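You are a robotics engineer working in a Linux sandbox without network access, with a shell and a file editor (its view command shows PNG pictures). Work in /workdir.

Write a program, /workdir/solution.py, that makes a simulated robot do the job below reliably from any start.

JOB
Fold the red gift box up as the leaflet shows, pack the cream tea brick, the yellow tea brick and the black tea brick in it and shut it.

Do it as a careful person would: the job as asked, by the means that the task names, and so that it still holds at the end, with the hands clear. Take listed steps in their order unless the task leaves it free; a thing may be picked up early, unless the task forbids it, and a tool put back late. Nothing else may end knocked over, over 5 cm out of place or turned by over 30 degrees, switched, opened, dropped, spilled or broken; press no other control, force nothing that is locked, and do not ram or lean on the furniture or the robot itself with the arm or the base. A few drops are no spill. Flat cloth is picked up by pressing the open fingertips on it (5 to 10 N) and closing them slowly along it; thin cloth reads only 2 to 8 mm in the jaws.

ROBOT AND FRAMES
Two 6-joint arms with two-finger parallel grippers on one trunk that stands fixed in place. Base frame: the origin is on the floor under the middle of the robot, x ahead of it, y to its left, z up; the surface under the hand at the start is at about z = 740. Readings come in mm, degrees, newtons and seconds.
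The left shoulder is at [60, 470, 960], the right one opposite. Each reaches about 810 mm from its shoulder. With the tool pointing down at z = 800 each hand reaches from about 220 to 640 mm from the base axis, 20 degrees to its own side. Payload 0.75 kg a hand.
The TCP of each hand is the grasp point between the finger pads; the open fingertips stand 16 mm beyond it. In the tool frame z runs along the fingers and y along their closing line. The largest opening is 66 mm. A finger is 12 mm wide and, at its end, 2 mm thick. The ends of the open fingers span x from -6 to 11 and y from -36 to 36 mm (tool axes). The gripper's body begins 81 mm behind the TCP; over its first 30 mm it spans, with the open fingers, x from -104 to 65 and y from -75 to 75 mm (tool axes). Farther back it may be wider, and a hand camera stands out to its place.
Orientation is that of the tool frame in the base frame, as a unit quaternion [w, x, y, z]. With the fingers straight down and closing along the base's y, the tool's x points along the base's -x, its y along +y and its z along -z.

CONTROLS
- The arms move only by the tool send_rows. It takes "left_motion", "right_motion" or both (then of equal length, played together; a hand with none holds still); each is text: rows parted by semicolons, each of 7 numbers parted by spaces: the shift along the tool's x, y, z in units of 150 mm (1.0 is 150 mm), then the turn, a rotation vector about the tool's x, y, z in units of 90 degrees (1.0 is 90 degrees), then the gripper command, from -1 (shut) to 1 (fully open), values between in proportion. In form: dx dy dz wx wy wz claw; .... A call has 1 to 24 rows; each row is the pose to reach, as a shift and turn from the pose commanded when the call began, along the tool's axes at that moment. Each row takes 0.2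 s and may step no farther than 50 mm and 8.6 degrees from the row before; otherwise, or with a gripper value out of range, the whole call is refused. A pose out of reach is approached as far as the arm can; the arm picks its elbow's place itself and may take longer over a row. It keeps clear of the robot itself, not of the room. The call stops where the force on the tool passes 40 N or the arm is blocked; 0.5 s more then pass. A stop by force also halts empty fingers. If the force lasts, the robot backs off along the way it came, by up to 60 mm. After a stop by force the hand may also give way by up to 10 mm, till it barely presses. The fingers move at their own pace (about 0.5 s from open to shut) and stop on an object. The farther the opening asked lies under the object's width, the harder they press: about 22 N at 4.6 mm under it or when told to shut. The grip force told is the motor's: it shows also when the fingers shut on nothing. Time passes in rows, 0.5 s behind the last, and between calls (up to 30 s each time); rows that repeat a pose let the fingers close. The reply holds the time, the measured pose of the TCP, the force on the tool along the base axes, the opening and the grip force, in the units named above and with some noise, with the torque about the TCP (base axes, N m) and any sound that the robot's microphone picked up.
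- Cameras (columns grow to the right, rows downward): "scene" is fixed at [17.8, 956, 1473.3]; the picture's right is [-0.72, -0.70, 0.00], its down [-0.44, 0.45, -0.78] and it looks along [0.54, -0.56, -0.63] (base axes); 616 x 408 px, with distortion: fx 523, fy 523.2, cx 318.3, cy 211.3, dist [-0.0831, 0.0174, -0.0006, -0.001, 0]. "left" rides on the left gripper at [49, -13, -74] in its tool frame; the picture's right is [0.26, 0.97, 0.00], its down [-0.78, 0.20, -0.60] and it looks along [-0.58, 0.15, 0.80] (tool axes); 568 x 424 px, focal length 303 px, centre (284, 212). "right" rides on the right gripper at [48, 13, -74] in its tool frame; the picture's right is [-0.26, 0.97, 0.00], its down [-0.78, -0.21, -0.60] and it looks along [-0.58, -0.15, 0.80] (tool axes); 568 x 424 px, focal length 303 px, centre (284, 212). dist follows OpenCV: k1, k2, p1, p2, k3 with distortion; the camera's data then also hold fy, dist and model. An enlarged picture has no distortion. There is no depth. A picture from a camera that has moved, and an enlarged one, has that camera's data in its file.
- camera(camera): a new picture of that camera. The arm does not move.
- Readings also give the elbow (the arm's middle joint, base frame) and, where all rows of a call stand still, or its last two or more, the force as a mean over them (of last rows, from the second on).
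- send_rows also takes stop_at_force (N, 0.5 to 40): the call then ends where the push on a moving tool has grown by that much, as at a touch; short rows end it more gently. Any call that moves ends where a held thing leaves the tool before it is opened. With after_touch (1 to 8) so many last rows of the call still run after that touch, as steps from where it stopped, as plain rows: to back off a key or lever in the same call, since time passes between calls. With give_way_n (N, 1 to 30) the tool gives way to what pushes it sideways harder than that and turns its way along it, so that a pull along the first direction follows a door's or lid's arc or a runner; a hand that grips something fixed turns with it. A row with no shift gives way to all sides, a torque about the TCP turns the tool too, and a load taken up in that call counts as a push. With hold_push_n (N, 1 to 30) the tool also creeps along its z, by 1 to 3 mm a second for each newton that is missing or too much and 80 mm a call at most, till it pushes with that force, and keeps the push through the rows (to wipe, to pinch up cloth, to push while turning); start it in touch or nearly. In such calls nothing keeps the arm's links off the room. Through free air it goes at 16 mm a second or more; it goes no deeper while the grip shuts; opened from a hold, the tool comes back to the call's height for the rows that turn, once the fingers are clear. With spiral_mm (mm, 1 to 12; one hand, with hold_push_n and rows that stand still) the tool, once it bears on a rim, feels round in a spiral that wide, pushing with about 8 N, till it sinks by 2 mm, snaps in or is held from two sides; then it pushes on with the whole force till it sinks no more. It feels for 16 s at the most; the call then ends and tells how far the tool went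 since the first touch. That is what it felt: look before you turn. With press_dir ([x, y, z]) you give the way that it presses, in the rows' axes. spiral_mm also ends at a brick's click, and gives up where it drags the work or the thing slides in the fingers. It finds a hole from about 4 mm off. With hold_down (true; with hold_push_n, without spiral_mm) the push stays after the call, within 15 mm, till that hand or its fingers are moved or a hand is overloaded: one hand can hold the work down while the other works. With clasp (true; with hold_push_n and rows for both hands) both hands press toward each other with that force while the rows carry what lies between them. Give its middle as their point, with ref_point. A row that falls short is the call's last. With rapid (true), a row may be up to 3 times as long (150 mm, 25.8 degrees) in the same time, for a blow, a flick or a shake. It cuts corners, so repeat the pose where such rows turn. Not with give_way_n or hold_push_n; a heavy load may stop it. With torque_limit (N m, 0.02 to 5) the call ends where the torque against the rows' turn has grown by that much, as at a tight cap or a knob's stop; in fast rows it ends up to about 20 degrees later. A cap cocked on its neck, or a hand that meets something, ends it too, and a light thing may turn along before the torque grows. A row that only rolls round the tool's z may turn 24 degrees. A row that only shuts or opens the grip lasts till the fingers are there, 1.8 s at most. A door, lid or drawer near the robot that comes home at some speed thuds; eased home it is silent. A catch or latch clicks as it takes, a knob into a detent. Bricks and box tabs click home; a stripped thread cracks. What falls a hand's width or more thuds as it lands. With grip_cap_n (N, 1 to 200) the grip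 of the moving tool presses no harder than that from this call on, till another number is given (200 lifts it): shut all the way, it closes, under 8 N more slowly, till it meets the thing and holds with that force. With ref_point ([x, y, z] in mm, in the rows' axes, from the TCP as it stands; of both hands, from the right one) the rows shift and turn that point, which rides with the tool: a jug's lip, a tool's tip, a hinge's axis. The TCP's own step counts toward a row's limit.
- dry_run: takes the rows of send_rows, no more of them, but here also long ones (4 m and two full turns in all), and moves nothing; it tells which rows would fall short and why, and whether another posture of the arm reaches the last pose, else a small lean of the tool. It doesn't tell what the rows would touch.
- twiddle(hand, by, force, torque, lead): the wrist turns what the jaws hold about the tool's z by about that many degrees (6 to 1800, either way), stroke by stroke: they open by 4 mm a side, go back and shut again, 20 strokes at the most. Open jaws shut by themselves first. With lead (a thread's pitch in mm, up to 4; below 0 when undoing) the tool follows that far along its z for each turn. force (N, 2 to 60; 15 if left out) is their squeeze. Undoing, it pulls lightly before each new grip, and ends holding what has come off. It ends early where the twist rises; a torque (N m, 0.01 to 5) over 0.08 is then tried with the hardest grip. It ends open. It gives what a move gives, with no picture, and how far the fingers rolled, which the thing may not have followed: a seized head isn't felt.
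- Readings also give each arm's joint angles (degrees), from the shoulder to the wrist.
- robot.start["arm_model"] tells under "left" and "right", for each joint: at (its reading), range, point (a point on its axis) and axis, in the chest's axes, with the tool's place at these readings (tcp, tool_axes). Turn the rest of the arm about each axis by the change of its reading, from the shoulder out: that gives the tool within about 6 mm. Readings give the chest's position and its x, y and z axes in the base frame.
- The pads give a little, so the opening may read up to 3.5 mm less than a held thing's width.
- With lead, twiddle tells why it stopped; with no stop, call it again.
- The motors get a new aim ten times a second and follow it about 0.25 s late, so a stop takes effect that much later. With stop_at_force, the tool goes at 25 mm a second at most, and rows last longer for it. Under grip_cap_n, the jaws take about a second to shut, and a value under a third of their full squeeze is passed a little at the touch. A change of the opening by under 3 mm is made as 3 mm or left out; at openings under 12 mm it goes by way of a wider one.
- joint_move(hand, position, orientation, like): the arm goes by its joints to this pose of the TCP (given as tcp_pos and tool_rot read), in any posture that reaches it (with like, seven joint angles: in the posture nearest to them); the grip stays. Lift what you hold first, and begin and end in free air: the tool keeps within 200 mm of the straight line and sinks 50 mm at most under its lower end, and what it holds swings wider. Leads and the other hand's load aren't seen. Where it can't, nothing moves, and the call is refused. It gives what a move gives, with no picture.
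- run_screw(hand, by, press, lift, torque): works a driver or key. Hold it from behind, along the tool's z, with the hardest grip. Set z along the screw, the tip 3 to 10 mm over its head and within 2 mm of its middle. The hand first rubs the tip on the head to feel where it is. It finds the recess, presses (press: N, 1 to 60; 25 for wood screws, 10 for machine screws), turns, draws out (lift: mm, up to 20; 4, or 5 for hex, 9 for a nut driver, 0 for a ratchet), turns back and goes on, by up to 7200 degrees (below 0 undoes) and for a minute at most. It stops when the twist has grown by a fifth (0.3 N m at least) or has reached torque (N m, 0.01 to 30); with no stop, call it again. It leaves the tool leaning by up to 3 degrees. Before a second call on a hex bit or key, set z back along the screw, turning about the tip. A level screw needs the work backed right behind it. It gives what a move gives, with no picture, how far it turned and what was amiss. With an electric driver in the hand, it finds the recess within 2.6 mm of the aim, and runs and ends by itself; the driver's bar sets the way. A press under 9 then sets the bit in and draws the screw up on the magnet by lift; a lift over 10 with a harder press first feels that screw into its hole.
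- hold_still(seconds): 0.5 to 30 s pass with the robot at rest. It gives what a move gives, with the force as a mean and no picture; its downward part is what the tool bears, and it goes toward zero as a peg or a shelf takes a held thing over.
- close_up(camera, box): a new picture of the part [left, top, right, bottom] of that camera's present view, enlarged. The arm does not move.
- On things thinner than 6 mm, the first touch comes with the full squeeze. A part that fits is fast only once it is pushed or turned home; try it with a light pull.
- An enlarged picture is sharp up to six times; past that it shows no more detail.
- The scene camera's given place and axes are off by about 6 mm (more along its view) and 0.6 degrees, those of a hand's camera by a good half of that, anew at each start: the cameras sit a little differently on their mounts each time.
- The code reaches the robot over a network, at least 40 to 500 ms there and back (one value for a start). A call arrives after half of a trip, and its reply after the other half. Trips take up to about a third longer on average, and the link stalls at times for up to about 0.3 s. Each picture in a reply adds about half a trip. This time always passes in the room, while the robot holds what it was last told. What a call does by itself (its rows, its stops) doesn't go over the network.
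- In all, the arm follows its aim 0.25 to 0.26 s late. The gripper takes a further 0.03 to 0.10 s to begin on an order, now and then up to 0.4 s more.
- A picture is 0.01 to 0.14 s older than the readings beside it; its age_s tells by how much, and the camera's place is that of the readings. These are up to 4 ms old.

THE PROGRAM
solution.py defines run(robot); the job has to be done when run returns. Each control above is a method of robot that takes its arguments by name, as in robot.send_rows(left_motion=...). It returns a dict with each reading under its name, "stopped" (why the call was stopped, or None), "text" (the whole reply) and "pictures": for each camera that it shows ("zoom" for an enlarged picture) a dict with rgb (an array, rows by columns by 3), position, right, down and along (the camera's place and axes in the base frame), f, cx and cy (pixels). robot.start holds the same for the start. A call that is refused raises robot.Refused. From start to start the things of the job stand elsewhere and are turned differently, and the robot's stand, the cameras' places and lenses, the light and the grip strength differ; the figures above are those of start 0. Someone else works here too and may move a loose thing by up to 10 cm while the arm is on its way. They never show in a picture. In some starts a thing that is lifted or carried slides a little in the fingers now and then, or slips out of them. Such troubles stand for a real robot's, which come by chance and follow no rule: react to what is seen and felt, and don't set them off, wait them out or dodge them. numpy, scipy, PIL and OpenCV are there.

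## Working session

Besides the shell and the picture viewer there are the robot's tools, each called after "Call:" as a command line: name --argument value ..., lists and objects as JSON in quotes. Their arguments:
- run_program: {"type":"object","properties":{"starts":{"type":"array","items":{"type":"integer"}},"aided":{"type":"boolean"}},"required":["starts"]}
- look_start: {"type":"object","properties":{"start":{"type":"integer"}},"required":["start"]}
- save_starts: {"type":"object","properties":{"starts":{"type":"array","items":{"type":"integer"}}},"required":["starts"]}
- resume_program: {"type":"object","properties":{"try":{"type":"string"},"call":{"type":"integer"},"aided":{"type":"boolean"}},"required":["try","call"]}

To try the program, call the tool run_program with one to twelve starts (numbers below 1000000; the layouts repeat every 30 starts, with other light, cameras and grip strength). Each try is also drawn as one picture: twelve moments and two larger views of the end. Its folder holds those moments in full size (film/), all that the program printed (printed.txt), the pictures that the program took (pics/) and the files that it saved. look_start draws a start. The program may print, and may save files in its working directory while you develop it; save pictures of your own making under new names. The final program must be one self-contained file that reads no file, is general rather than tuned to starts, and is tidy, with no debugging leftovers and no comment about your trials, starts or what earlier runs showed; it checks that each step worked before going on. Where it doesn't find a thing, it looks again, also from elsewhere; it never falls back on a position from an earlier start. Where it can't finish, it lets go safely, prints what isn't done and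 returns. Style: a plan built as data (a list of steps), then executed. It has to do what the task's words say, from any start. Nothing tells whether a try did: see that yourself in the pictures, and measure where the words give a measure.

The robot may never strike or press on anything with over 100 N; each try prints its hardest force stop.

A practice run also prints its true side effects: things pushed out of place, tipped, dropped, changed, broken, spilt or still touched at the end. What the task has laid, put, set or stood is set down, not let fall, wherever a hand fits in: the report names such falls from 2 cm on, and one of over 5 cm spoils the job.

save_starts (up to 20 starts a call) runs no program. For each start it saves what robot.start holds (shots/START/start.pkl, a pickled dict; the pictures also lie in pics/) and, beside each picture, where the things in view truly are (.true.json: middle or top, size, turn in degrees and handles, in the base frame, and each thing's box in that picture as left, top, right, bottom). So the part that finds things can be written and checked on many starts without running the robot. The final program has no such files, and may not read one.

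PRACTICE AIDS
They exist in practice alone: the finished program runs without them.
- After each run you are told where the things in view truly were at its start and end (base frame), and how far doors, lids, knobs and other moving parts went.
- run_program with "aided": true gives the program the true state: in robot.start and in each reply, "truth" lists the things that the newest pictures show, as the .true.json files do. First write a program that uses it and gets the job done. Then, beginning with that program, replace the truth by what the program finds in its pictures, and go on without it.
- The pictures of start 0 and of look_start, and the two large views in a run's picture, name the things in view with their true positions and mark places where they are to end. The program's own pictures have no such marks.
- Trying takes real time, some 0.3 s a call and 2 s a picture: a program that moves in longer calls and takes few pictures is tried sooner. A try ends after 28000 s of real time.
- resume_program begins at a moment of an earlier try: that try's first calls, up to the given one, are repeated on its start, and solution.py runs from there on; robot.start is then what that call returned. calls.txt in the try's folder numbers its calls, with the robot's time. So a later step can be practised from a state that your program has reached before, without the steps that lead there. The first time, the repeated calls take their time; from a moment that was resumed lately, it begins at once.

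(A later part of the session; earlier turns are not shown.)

View /workdir/runs/112_start46/film.png

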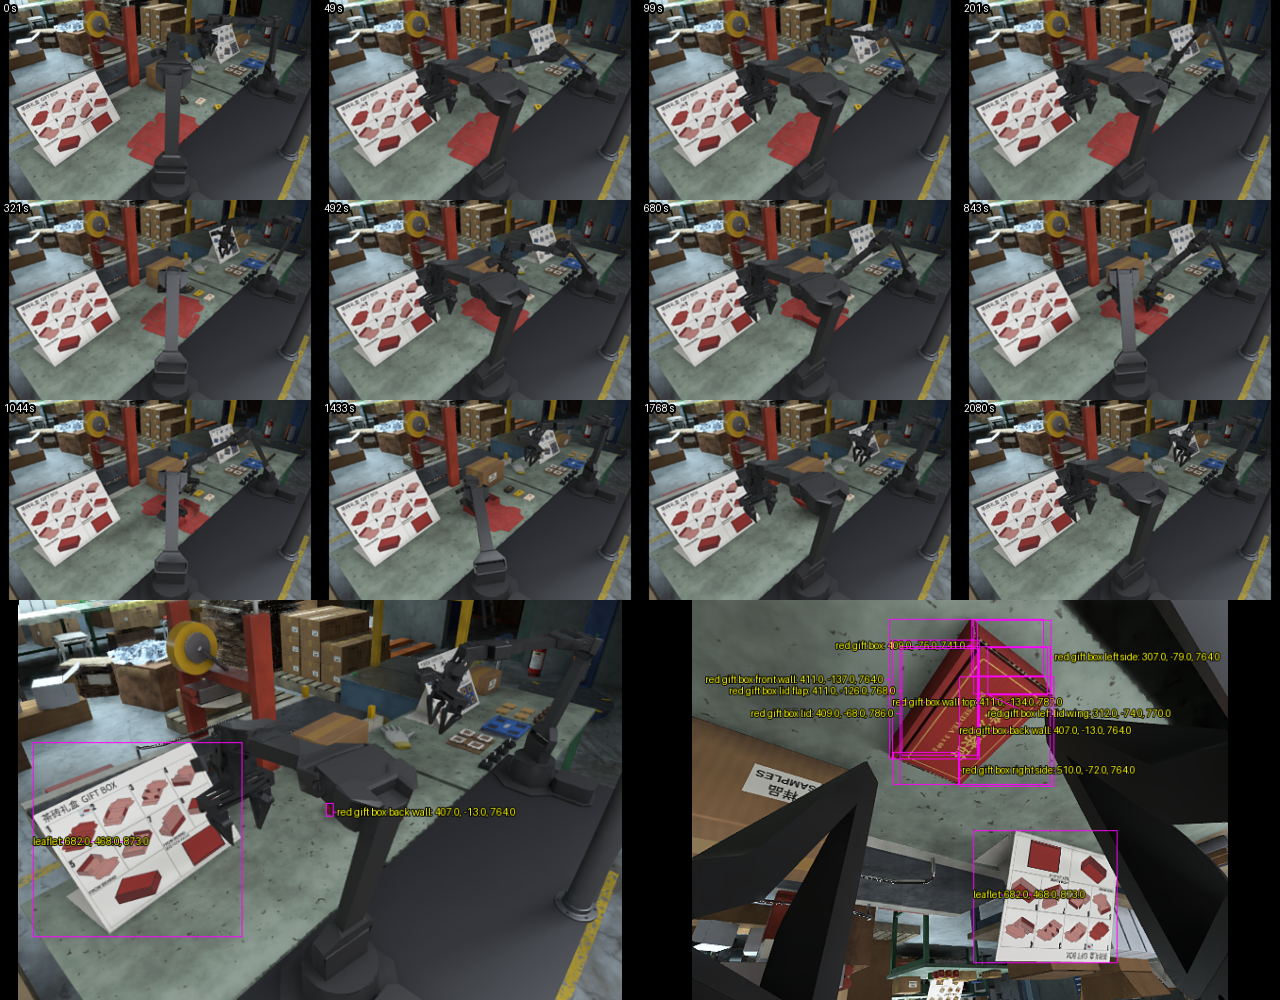

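View /workdir/runs/112_start48/film.png

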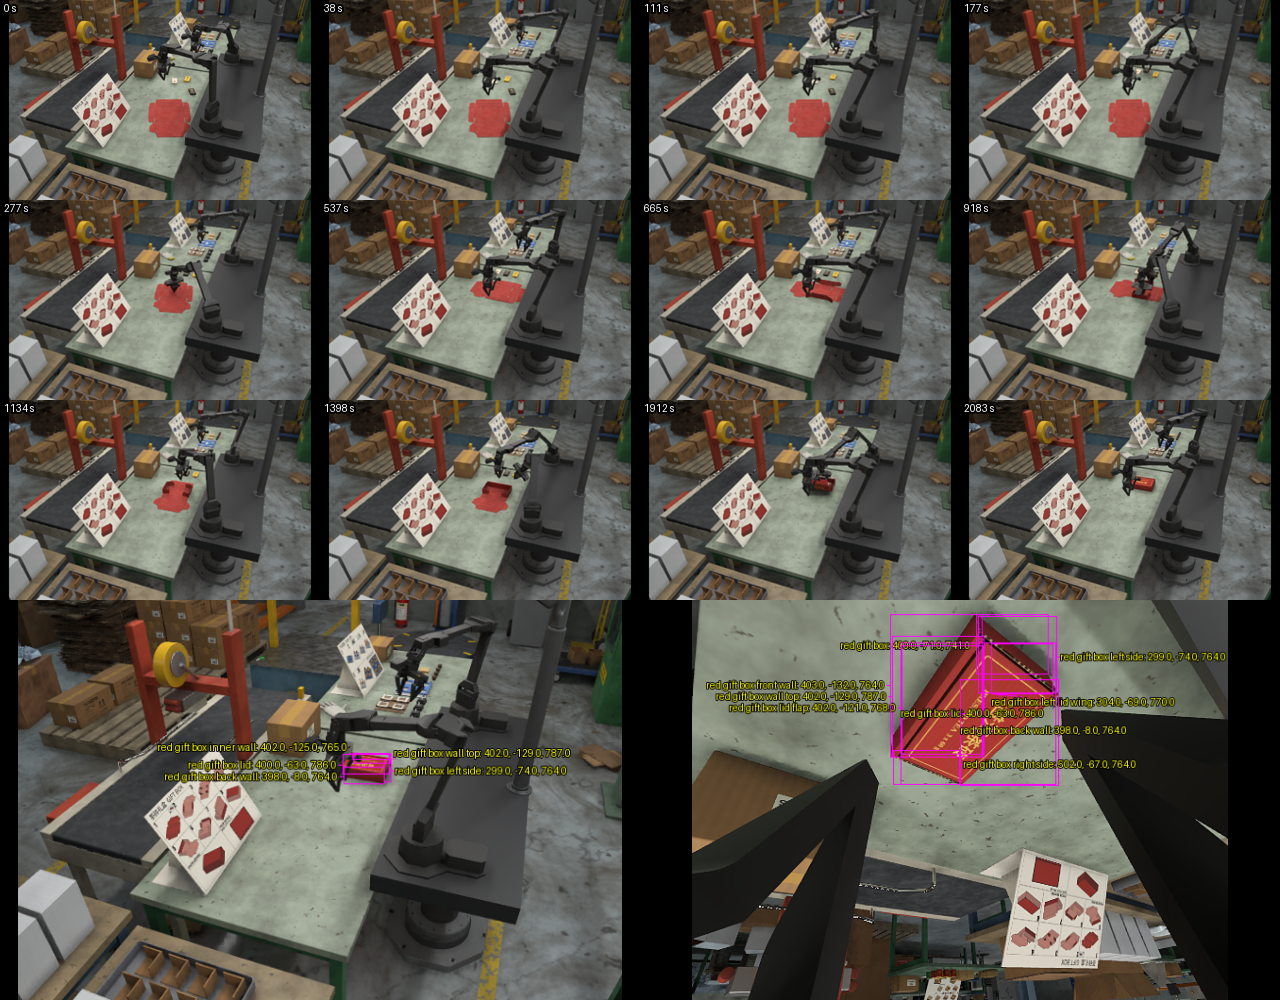

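```bash
cd /workdir && sed -n 500,1030p solution.py
```

```text
def camera_mount(hand):
    side = 1 if hand == "left" else -1
    return pose(spin(2, -90 - 14.88 * side) @ spin(0, 36.6) @ spin(2, 180), (48.55, -12.9 * side, -74.8))


def finger_hull(side, opening):
    """The corners of one finger in the tool frame."""
    rings = [(16, -1.7, 8.1, 0, 2), (-39, -21, 19.5, 5, 26), (-56, -28, 27, 7, 27), (-81, -22, 22, 9, 30)]
    return np.array([(x, side * (opening / 2 + y), z) for z, x0, x1, y0, y1 in rings for x in (x0, x1) for y in (y0, y1)])


def block(xs, ys, zs):
    return np.array([(x, y, z) for x in xs for y in ys for z in zs], float)


HAND_BLOCKS = [block((-36, 36), (-75, 75), (-112, -81)), block((34, 65), (-28, 28), (-92, -62)),
               block((-135, -75), (-25, 25), (-150, -92)), block((-80, 30), (-32, 32), (-215, -110))]


class Chain:
    """The six joints of one arm."""

    def __init__(self, hand, start):
        model = start["arm_model"][hand]
        self.mirror = -1 if hand == "left" else 1
        self.shoulder = np.add(start["chest position"], model["point"][1])
        self.range = np.array(model["range"])[JOINTS]

    def forward(self, q):
        """The tool's pose, and a point on each joint's axis with its direction."""
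        m = self.mirror
        R1 = spin(2, m * q[0])
        R3 = R1 @ spin(1, q[1] + q[2] - 90)
        R4 = R3 @ spin(0, m * q[3])
        R5 = R4 @ spin(1, q[4])
        elbow = self.shoulder + R1 @ spin(1, q[1]) @ UPPER_ARM
        wrist = elbow + FOREARM * R3[:, 0]
        return (pose(R5 @ spin(0, m * q[5]) @ TOOL_AT_ZERO, wrist + HAND * R5[:, 0]),
                np.array([self.shoulder, self.shoulder, elbow, wrist, wrist, wrist]),
                np.array([m * UP, R1[:, 1], R1[:, 1], m * R3[:, 0], R4[:, 1], m * R5[:, 0]]))

    def inverse(self, T):
        """The joint angles for a pose, elbow up and wrist bent down, and their least distance from a limit."""
        m, upper = self.mirror, np.linalg.norm(UPPER_ARM)
        wrist = T[:3, 3] - HAND * T[:3, 2] - self.shoulder
        far = np.linalg.norm(wrist)
        excess = max(far - upper - FOREARM, 0)
        bend = np.arccos(np.clip((far ** 2 - upper ** 2 - FOREARM ** 2) / (2 * upper * FOREARM), -1, 1))
        lean = np.arctan2(np.hypot(*wrist[:2]), wrist[2]) - np.arctan2(FOREARM * np.sin(bend), upper + FOREARM * np.cos(bend))
        crank = np.arctan2(UPPER_ARM[0], UPPER_ARM[2])
        q = np.degrees([m * np.arctan2(wrist[1], wrist[0]), lean - crank, bend + crank, 0, 0, 0])
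        W = (spin(2, m * q[0]) @ spin(1, q[1] + q[2] - 90)).T @ T[:3, :3] @ TOOL_AT_ZERO.T
        q[3:] = np.degrees([m * np.arctan2(W[1, 0], -W[2, 0]), np.arccos(np.clip(W[0, 0], -1, 1)),
                            m * np.arctan2(W[0, 1], W[0, 2])])
        room = min((q - self.range[:, 0]).min(), (self.range[:, 1] - q).min(), np.degrees(bend) - 10 - excess, q[4] - 8)
        return q, float(room)

    def load(self, q):
        """The torque (N m) of the arm's weight on each joint."""
        T, points, directions = self.forward(q)
        torque = np.zeros(6)
        for middle, weight, joints in (((points[1] + points[2]) / 2, 8.8, 2), ((points[2] + points[3]) / 2, 8.8, 4),
                                       ((points[3] + T[:3, 3]) / 2 - 12 * T[:3, 0], 9.8, 6)):
            lever = middle - points[:joints]
            torque[:joints] += weight * (lever[:, 0] * directions[:joints, 1] - lever[:, 1] * directions[:joints, 0]) / 1000
        return torque

    def hulls(self, q, opening):
        """Convex parts that enclose the arm; the first two are the fingers."""
        T, points, directions = self.forward(q)
        parts = [apply(T, part) for part in [finger_hull(1, opening), finger_hull(-1, opening)] + HAND_BLOCKS]
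        for a, b in ((points[1], points[2]), (points[2], points[3])):
            link = pose(axes(b - a, directions[1]), a)
            parts.append(apply(link, block((-45, 45), (-50, 50), (-40, np.linalg.norm(b - a) + 30))))
        return parts


# ---------------------------------------------------------------- what is known

TABLE = 740.0


def carries(fold, name):
    return name is not None and (name == fold or carries(fold, PANELS[name].parent))


CARRIES = np.array([[carries(fold, name) for fold in FOLDS] for name in PANELS], float)


def turn_effect(point, axis):
    """What one degree about an axis does to all points, as a shift at the origin and a turn."""
    turn = np.radians(axis)
    return np.r_[np.cross(point, turn), turn]


def pose_effects(T):
    return np.column_stack([np.r_[a, 0, 0, 0] for a in T[:3, :3].T] + [turn_effect(T[:3, 3], a) for a in T[:3, :3].T])


class Belief:
    """A Kalman filter over the errors of arms and cameras, the box's pose and its fold angles."""

    GIVING = [1, 2, 4]

    def __init__(self, chains):
        spreads = {"scene": [6, 6, 10, 0.6, 0.6, 0.6], "table": [3], "box": [0] * 6, "folds": [0] * len(FOLDS)}
        for hand in HANDS:
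            spreads[hand + " joints"] = [2, 1, 1, 3, 3, 3]
            spreads[hand + " give"] = [0.04, 0.06, 0.2]
            spreads[hand + " mount"] = [2.5, 2.5, 3.5, 0.35, 0.35, 0.35]
        ends = np.cumsum([len(s) for s in spreads.values()])
        self.at = {name: np.arange(end - len(s), end) for (name, s), end in zip(spreads.items(), ends)}
        self.prior = np.concatenate(list(spreads.values()))
        self.chains = chains
        self.forget()

    def forget(self):
        self.x, self.P = np.zeros(len(self.prior)), np.diag(self.prior ** 2.0)
        self.x[self.at["table"]] = TABLE
        self.surveyed = self.angles             # the fold angles at the last full look
        self.free = list(FOLDS)                 # the folds that can still move

    @property
    def state(self):
        return self.x.copy(), self.P.copy()

    @state.setter
    def state(self, state):
        self.x, self.P = (part.copy() for part in state)

    @property
    def table(self):
        return float(self.x[self.at["table"]][0])

    @property
    def box(self):
        x, y, yaw, lift, roll, pitch = self.x[self.at["box"]]
        return flat(x, y, yaw, self.table + lift) @ pose(spin(0, roll) @ spin(1, pitch))

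    @property
    def angles(self):
        return dict(zip(FOLDS, self.x[self.at["folds"]]))

    def loosen(self, part, spread):
        self.P[self.at[part], self.at[part]] += np.square(spread)

    def reset(self, index, value, spread):
        self.x[index] = value
        self.P[index, :] = self.P[:, index] = 0
        self.P[index, index] = np.square(spread)

    def set_box(self, T, mm, degrees):
        self.reset(self.at["box"], [T[0, 3], T[1, 3], yaw_of(T), 0, 0, 0], [mm, mm, degrees, 0.05, 0.02, 0.02])

    def nudge_box(self, by):
        """The box has been slid by this much along its own axes."""
        self.x[self.at["box"][:2]] += (self.box[:3, :3] @ by)[:2]

    def expect(self, angles, spread):
        for fold, angle in angles.items():
            self.reset(self.at["folds"][FOLDS.index(fold)], angle, spread)

    def lock(self, angles):
        self.expect(angles, 0)
        self.surveyed = {**self.surveyed, **angles}
        self.free = [fold for fold in self.free if fold not in angles]

    def loosen_folds(self, spread):
        """Panels that have left the table may have moved by this many degrees."""
        self.loosen("folds", [(spread if bent(self.angles, fold) else 0.05) * (fold in self.free) for fold in FOLDS])

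    def joint_error(self, hand, q):
        error = self.x[self.at[hand + " joints"]].copy()
        error[self.GIVING] += self.x[self.at[hand + " give"]] * self.extra_load(hand, q)
        return error

    def extra_load(self, hand, q):
        return self.chains[hand].load(q)[self.GIVING] - [9, 4, 0]

    def tool(self, hand, q):
        """Where the tool truly is when its joints read q."""
        return self.chains[hand].forward(q + self.joint_error(hand, q))[0]

    def camera(self, view):
        """The true pose of a picture's camera, and how each unknown moves it."""
        effects = np.zeros((6, len(self.x)))
        if view.name == "scene":
            T = view.read @ twist(self.x[self.at["scene"]])
            effects[:, self.at["scene"]] = pose_effects(T)
            return T, effects
        hand, chain = view.name, self.chains[view.name]
        q = chain.inverse(view.read @ inv(camera_mount(hand)))[0]
        tool, points, directions = chain.forward(q + self.joint_error(hand, q))
        T = tool @ camera_mount(hand) @ twist(self.x[self.at[hand + " mount"]])
        joints = np.column_stack([turn_effect(p, d) for p, d in zip(points, directions)])
        effects[:, self.at[hand + " joints"]] = joints
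        effects[:, self.at[hand + " give"]] = joints[:, self.GIVING] * self.extra_load(hand, q)
        effects[:, self.at[hand + " mount"]] = pose_effects(T)
        return T, effects

    @staticmethod
    def levers(view, camera, points, normal):
        """Pixels of points, and how far a shift and a turn of them moves each along its normal in the picture."""
        seen = apply(inv(camera), points)
        pull = normal * view.f / seen[:, 2:]
        pull = np.c_[pull, -np.sum(pull * seen[:, :2], 1) / seen[:, 2]] @ camera[:3, :3].T
        return view.project(seen), np.c_[pull, np.cross(points, pull)]

    def rim_misses(self, view, wobble, match):
        """How far (pixels) matched rim points lie off their targets, and the slopes of that."""
        index, normal, target = match[:3]
        points, owners = RIM[index], RIM_OWNER[index]
        camera, effects = self.camera(view)
        camera, box, poses = camera @ twist(wobble), self.box, panel_poses(self.angles)
        pixels, levers = self.levers(view, camera, apply(box, place_points(poses, points, owners)), normal)
        effects = -effects
        effects[2, self.at["table"]] = 1
        effects[:, self.at["box"]] = pose_effects(flat(*box[:2, 3], 0, box[2, 3]))[:, [0, 1, 5, 2, 3, 4]]
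        effects[:, self.at["box"][4:]] = pose_effects(box)[:, 3:5]
        creases = [(box @ poses[fold], PANELS[fold]) for fold in FOLDS]
        effects[:, self.at["folds"]] = np.column_stack([turn_effect(apply(T, p.pivot), T[:3, :3] @ p.axis) for T, p in creases])
        slopes = levers @ effects
        slopes[:, self.at["folds"]] *= CARRIES[owners]
        return np.sum((pixels - target) * normal, 1), slopes, -levers @ pose_effects(camera)

    def see_box(self, views, reaches):
        """Takes in pictures of the box; returns how many rim points are where the model puts them, and out of how many."""
        n, mean = len(self.x), self.x.copy()
        wobble = np.tile([0.4, 0.4, 0.4, 0.08, 0.08, 0.08], len(views))
        prior = linalg.block_diag(self.P, np.diag(wobble ** 2))
        values, vectors = np.linalg.eigh(prior)
        root = vectors * np.sqrt(np.maximum(values, 0))
        z, matches = np.zeros(len(prior)), []
        for reach in reaches:
            for turn in range(3):
                change = root @ z
                self.x, wobbles = mean + change[:n], change[n:].reshape(-1, 6)
                if turn == 0:
                    matches = [match_rim(view, inv(self.box) @ self.camera(view)[0] @ twist(w), self.angles, reach)
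                               for view, w in zip(views, wobbles)]
                H, g, misses = np.eye(len(z)), z.copy(), []
                for k, view in enumerate(views):
                    miss, slopes, own = self.rim_misses(view, wobbles[k], matches[k])
                    J = slopes @ root[:n] + own @ root[n + 6 * k:n + 6 * k + 6]
                    width = np.clip(np.linalg.norm(J, axis=1), 0.8, max(reach / 4, 0.8))
                    weight = matches[k].found / (1 + (miss / width) ** 2) ** 2 / (1.5 * width) ** 2
                    H += J.T @ (weight[:, None] * J)
                    g += J.T @ (weight * miss)
                    misses.append(miss)
                z = z - np.linalg.solve(H, g)
        self.x = mean + (root @ z)[:n]
        self.P = root[:n] @ np.linalg.solve(H, root[:n].T)
        met = np.concatenate([(match.found & (np.abs(miss) < 1.5))[match.broad] for match, miss in zip(matches, misses)])
        return met.sum(), len(met)

    def update(self, miss, slopes, noise):
        gain = np.linalg.solve(slopes @ self.P @ slopes.T + np.diag(np.square(noise)), slopes @ self.P).T
        self.x = self.x - gain @ miss
        self.P = self.P - gain @ slopes @ self.P

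    def see_fingers(self, view):
        """Finds how the camera sits on its mount from the outline of the open fingers."""
        index = self.at[view.name + " mount"]
        edges = [((-1.68, 33, 15.9), (-0.349, 0.094, -1), np.arange(3, 45, 2.0)),
                 ((-1.68, 33, 15.9), (1, 0, 0), np.arange(2, 9.0)),
                 ((8.14, 35, 15.9), (0.206, 0.419, -1), np.arange(3, 36, 1.5))]
        rows = np.array([np.array([np.add(a, np.multiply(s, d)), d, (2, 42, -5)]) * [1, side, 1]
                         for side in (1, -1) for a, d, steps in edges for s in steps])
        points, along, core = rows[:, 0], rows[:, 1], rows[:, 2]
        mean, P, brightness = self.x.copy(), self.P.copy(), view.smooth.max(2)
        for reach in (22, 22, 12, 6, 3, 3):
            camera = camera_mount(view.name) @ twist(self.x[index])
            pixels, ahead, middle = (view.project(apply(inv(camera), p)) for p in (points, points + along, core))
            normal = (ahead - pixels)[:, ::-1] * [1, -1]
            outward = np.sign(np.sum((pixels - middle) * normal, 1, keepdims=True))
            normal *= outward / np.linalg.norm(normal, axis=1, keepdims=True)
            steps = np.arange(-reach - 0.5, reach + 0.51, 0.25)
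            profile = view.sample(brightness, pixels[:, None] + steps[:, None] * normal[:, None])
            rise = profile[:, 4:] - profile[:, :-4]
            miss = -steps[2:-2][np.argmax(rise / (profile[:, :-4] + 30) ** 0.3, 1)]
            slopes = np.zeros((len(miss), len(mean)))
            slopes[:, index] = -self.levers(view, camera, points, normal)[1] @ pose_effects(camera)
            noise = np.maximum(reach / 3, 1.5) * (1 + (4 * miss / reach) ** 2) + 100 * (rise.max(1) < 4)
            before = miss + slopes @ (mean - self.x)
            self.x, self.P = mean.copy(), P.copy()
            self.update(before, slopes, noise)


# ---------------------------------------------------------------- moving

SAG = np.array([0, 0.16, 0.06, 0.6, 0.1, 2.0])              # degrees for each N m of the arm's weight
SOFTNESS = np.array([0.15, 0.2, 0.14, 0.5, 0.2, 2.0])       # degrees for each N m from outside
STICTION = np.array([0.14, 0.45, 0.14, 0.14, 0.22, 0.16])   # degrees by which a joint trails without load
STICTION_LOAD = np.array([0, 0.075, 0.06, 0, 0, 0])
NO_PUSH = np.zeros(3)
NO_CAP = 200

# A true pose of the tool, the opening there (None leaves it) and the force that the fingertips exert.
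Way = namedtuple("Way", "pose opening push", defaults=(None, NO_PUSH))


def placed(T, ways):
    return [Way(T @ way.pose, way.opening, T[:3, :3] @ way.push) for way in ways]


def limited(force, most):
    return force * min(1.0, most / (np.linalg.norm(force) + 1e-9))


def pieces(A, B, mm, degrees):
    step = untwist(inv(A) @ B)
    return int(max(np.linalg.norm(step[:3]) / mm, np.linalg.norm(step[3:]) / degrees)) + 1


class Arm:
    """Turns wanted true poses into aims that allow for the arm's errors, sag and friction."""

    def __init__(self, hand, chain, belief, start):
        self.hand, self.chain, self.belief = hand, chain, belief
        self.note(start)
        self.sent, self.opening = self.q.copy(), FULL_OPENING
        self.aim = None                         # the pose that the robot holds as its command
        self.trend = np.zeros(6)                # which way each joint last moved
        self.pressing = 0.0                     # the force with which it holds the box down

    def note(self, reply):
        hand = self.hand
        self.q = self.chain.inverse(from_reading(reply[hand + "_tcp_pos"], reply[hand + "_tool_rot"]))[0]
        self.joints = list(reply[hand + "_joint angles"])
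        self.width = reply[hand + "_gripper_width"]
        self.force = float(np.linalg.norm(reply[hand + "_wrist_force"]))

    @property
    def tool(self):
        return self.belief.tool(self.hand, self.q)

    @property
    def tip(self):
        return apply(self.tool, TIP)

    @property
    def goal(self):
        return self.belief.tool(self.hand, self.sent)

    def hulls(self):
        return self.chain.hulls(self.q + self.belief.joint_error(self.hand, self.q), self.width)

    def room(self, T):
        """By how many degrees the joints stay inside their ranges at this pose."""
        q, room = self.chain.inverse(T)
        reading = q - self.belief.joint_error(self.hand, q)
        return min(room, self.chain.inverse(self.chain.forward(reading)[0])[1])

    def reading_for(self, T):
        q, room = self.chain.inverse(T)
        if room < -6:
            raise Trouble(f"the {self.hand} hand does not reach {np.round(T[:3, 3])}")
        return q - self.belief.joint_error(self.hand, q)

    def levers(self, q):
        T, points, directions = self.chain.forward(q)
        return np.cross(directions, apply(T, TIP) - points) / 1000

    def stiffness(self):
        """The force (N) that each mm of lag of the fingertips stands for."""
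        J = self.levers(self.q)
        return np.linalg.inv(1000 * J.T @ (np.radians(SOFTNESS)[:, None] * J) + 0.1 * np.eye(3))

    def aim_for(self, q, push):
        """The pose to ask for next so that the joints come to this reading and push with this force."""
        load = self.chain.load(q)
        self.trend, self.sent = np.clip(self.trend + (q - self.sent) / 0.06, -1, 1), q
        friction = self.trend * (STICTION + STICTION_LOAD * np.abs(load))
        return self.chain.forward(q - SAG * load + friction + SOFTNESS * (self.levers(q) @ push))[0]

    def track(self, ways, speed):
        """Rows (reading, opening, push) through these ways, at most `speed` mm apart."""
        start, was, rows = self.goal, self.opening, []
        for way in ways:
            opening = was if way.opening is None else min(way.opening, FULL_OPENING)
            count = pieces(start, way.pose, speed, speed / 3)
            rows += [(self.reading_for(blend(start, way.pose, s)), was + s * (opening - was), way.push)
                     for s in np.arange(1, count + 1) / count]
            start, was = way.pose, opening
        return rows

    def arc(self, goal, opening=None):
        """Rows that go by the joints to a pose, never lower than the lower end of the way."""
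        start, end, rows = self.sent, self.reading_for(goal), []
        level = min(apply(self.goal, TIP)[2], apply(goal, TIP)[2])
        count = int(np.max(np.abs(end - start) / [4.5, 4.5, 4.5, 7, 7, 7.5])) + 2
        for s in np.arange(1, count + 1) / count:
            q = start + (end - start) * (2 * s + 1 - np.cos(np.pi * s)) / 4
            T = self.belief.tool(self.hand, q)
            raised = shift(max(level - apply(T, TIP)[2], 0) * UP) @ T
            if raised[2, 3] > T[2, 3] + 1 and self.room(raised) > 0:
                q = self.reading_for(raised)
            rows.append((q, self.opening if opening is None else opening, NO_PUSH))
        return rows

    def words(self, rows):
        """The text for rows of (aim, opening), which then count as sent."""
        numbers = [np.r_[untwist(inv(self.aim) @ aim) / ([150] * 3 + [90] * 3), min(2 * opening / FULL_OPENING - 1, 1)]
                   for aim, opening in rows]
        self.aim, self.opening = rows[-1]
        return "; ".join(" ".join(f"{value:.6f}" for value in row) for row in numbers)


class Rig:
    """The robot and what is known about it, the box and the bricks."""

    def __init__(self, robot):
        self.robot = robot
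        chains = {hand: Chain(hand, robot.start) for hand in HANDS}
        self.belief = Belief(chains)
        self.arms = {hand: Arm(hand, chains[hand], self.belief, robot.start) for hand in HANDS}
        self.adrift = set(HANDS)                # hands whose command is only known roughly
        self.bricks = {}                        # the pose of each colour's brick as last seen
        self.clicks = 0
        for arm in self.arms.values():
            arm.aim = arm.chain.forward(arm.q)[0]

    def note(self, reply):
        for arm in self.arms.values():
            arm.note(reply)
        self.listen(reply)

    def listen(self, reply):
        self.clicks += sum(line.count("click") for line in reply["text"].splitlines() if line.startswith("heard"))

    def anchor(self, hand):
        """Rows count from the robot's command, which a stop changes; a move by the joints sets it anew."""
        arm = self.arms[hand]
        arm.sent, arm.trend = arm.q.copy(), np.zeros(6)
        aim = arm.aim_for(arm.sent, NO_PUSH)
        x, y, z, w = Rotation.from_matrix(aim[:3, :3]).as_quat().tolist()
        try:
            reply = self.robot.joint_move(hand=hand, position=aim[:3, 3].tolist(), orientation=[w, x, y, z], like=arm.joints)
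            self.note(reply)
            done = not reply["stopped"]
        except self.robot.Refused:
            done = False
        arm.aim = aim if done else arm.chain.forward(arm.q)[0]
        self.adrift = self.adrift - {hand} if done else self.adrift | {hand}

    def send(self, **rows):
        """Sends rows; returns why they were stopped or refused, if they were, and the reply's text."""
        try:
            reply = self.robot.send_rows(**rows)
        except self.robot.Refused as refusal:
            return f"a move was refused: {refusal}", ""
        self.note(reply)
        return reply["stopped"], reply["text"]

    def play(self, tracks, cap=None):
        """Plays the rows of one or both hands together. A stop for something leaving the fingers does not end them."""
        count = max(len(track) for track in tracks.values())
        tracks = {hand: track + track[-1:] * (count - len(track)) for hand, track in tracks.items()}
        rows, last = [], {hand: self.arms[hand].aim for hand in tracks}
        for k in range(count):
            now = {hand: self.arms[hand].aim_for(track[k][0], track[k][2]) for hand, track in tracks.items()}
            parts = max(pieces(last[hand], now[hand], 48, 8) for hand in tracks)
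            rows += [(k, {hand: blend(last[hand], now[hand], (j + 1) / parts) for hand in tracks}) for j in range(parts)]
            last = now
        for first in range(0, len(rows), 20):
            batch = rows[first:first + 20]
            motions = {hand + "_motion": self.arms[hand].words([(aims[hand], track[k][1]) for k, aims in batch])
                       for hand, track in tracks.items()}
            stopped, text = self.send(**motions, **({} if cap is None else {"grip_cap_n": cap}))
            if stopped or "out of reach" in text:
                for hand in HANDS:
                    self.anchor(hand)
                slip = re.search(r"stopped in row (\d+).*left the tool", text)
                if not slip:
                    raise Trouble(stopped) if stopped else Shortfall("a hand fell short of its pose")
                k = batch[min(int(slip[1]), len(batch) - 1)][0]
                return self.play({hand: track[k:] for hand, track in tracks.items()})

    def go(self, hand, ways, speed=12.0, cap=None):
        """Moves a hand through ways of the base frame; a hand that holds the box down leans against its push."""
        tracks, holder = {hand: self.arms[hand].track(ways, speed)}, self.arms[OTHER[hand]]
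        if holder.pressing and cap is None:
            tracks[holder.hand] = [(holder.sent, holder.opening, limited(-0.6 * push * [1, 1, 0], 0.35 * holder.pressing)
                                    - holder.pressing * UP) for _, _, push in tracks[hand]]
        self.play(tracks, cap)

    def work(self, hand, ways, **how):
        """The same for ways of the box frame."""
        self.go(hand, placed(self.belief.box, ways), **how)

    def swing(self, hand, goal, opening=None):
        """Goes by the joints to a pose; if the robot had to make way for itself, once more from where it got to."""
        if hand in self.adrift:
            self.anchor(hand)
        try:
            self.play({hand: self.arms[hand].arc(goal, opening)})
        except Shortfall:
            self.play({hand: self.arms[hand].arc(goal, opening)})

    def allows(self, hand, ways):
        """Asks whether the robot, which keeps clear of itself, would swing to the first of these ways and follow the rest."""
        arm = copy(self.arms[hand])
        rows = arm.arc(ways[0].pose, ways[0].opening)
        rows = rows[::-(len(rows) // 14 + 1)][::-1] + [(arm.reading_for(way.pose), *way[1:]) for way in ways[1:]]
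        motion = arm.words([(arm.aim_for(q, push), opening) for q, opening, push in rows])
        try:
            return "fall short" not in self.robot.dry_run(**{hand + "_motion": motion})["text"]
        except self.robot.Refused:
            return False


# ---------------------------------------------------------------- looking

STAND = block((-100, 180), (-600, 600), (800, 840))         # the plate that the arms stand on
WIDE, USUAL, CLOSE = (60, 45, 30, 20, 14, 9, 6, 4, 3), (28, 20, 14, 9, 6, 4, 3), (6, 4, 3)
ENOUGH = 20
SEARCH_SPOTS = [(400, -110), (520, -60), (400, -250), (330, 20), (560, -200), (480, 100), (260, -160), (580, 30),
                (300, -380), (260, -310), (240, -20), (240, 130)]
CALIBRATION = [(340, 25, 0, 0), (280, 25, 0, 70), (260, 45, 40, 0), (280, 25, 0, -70), (260, 45, -40, 0)]


def viewpoint(arm, target, far, tilt, veer=0.0, roll=0.0):
    """A pose from which the hand's camera sees a target from afar, looking outward from its shoulder."""
    out = bearing(target - arm.chain.shoulder)
    for more in range(12):
        way = out + veer * (1 - more / 11)
        R = rot(heading(way + 90), -min(tilt + 4 * more, 60)) @ axes(-UP, heading(way + 90))
        eye = target - (far + 12 * more) * R[:, 2]
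        R = R @ spin(2, roll) @ spin(1, 23)
```

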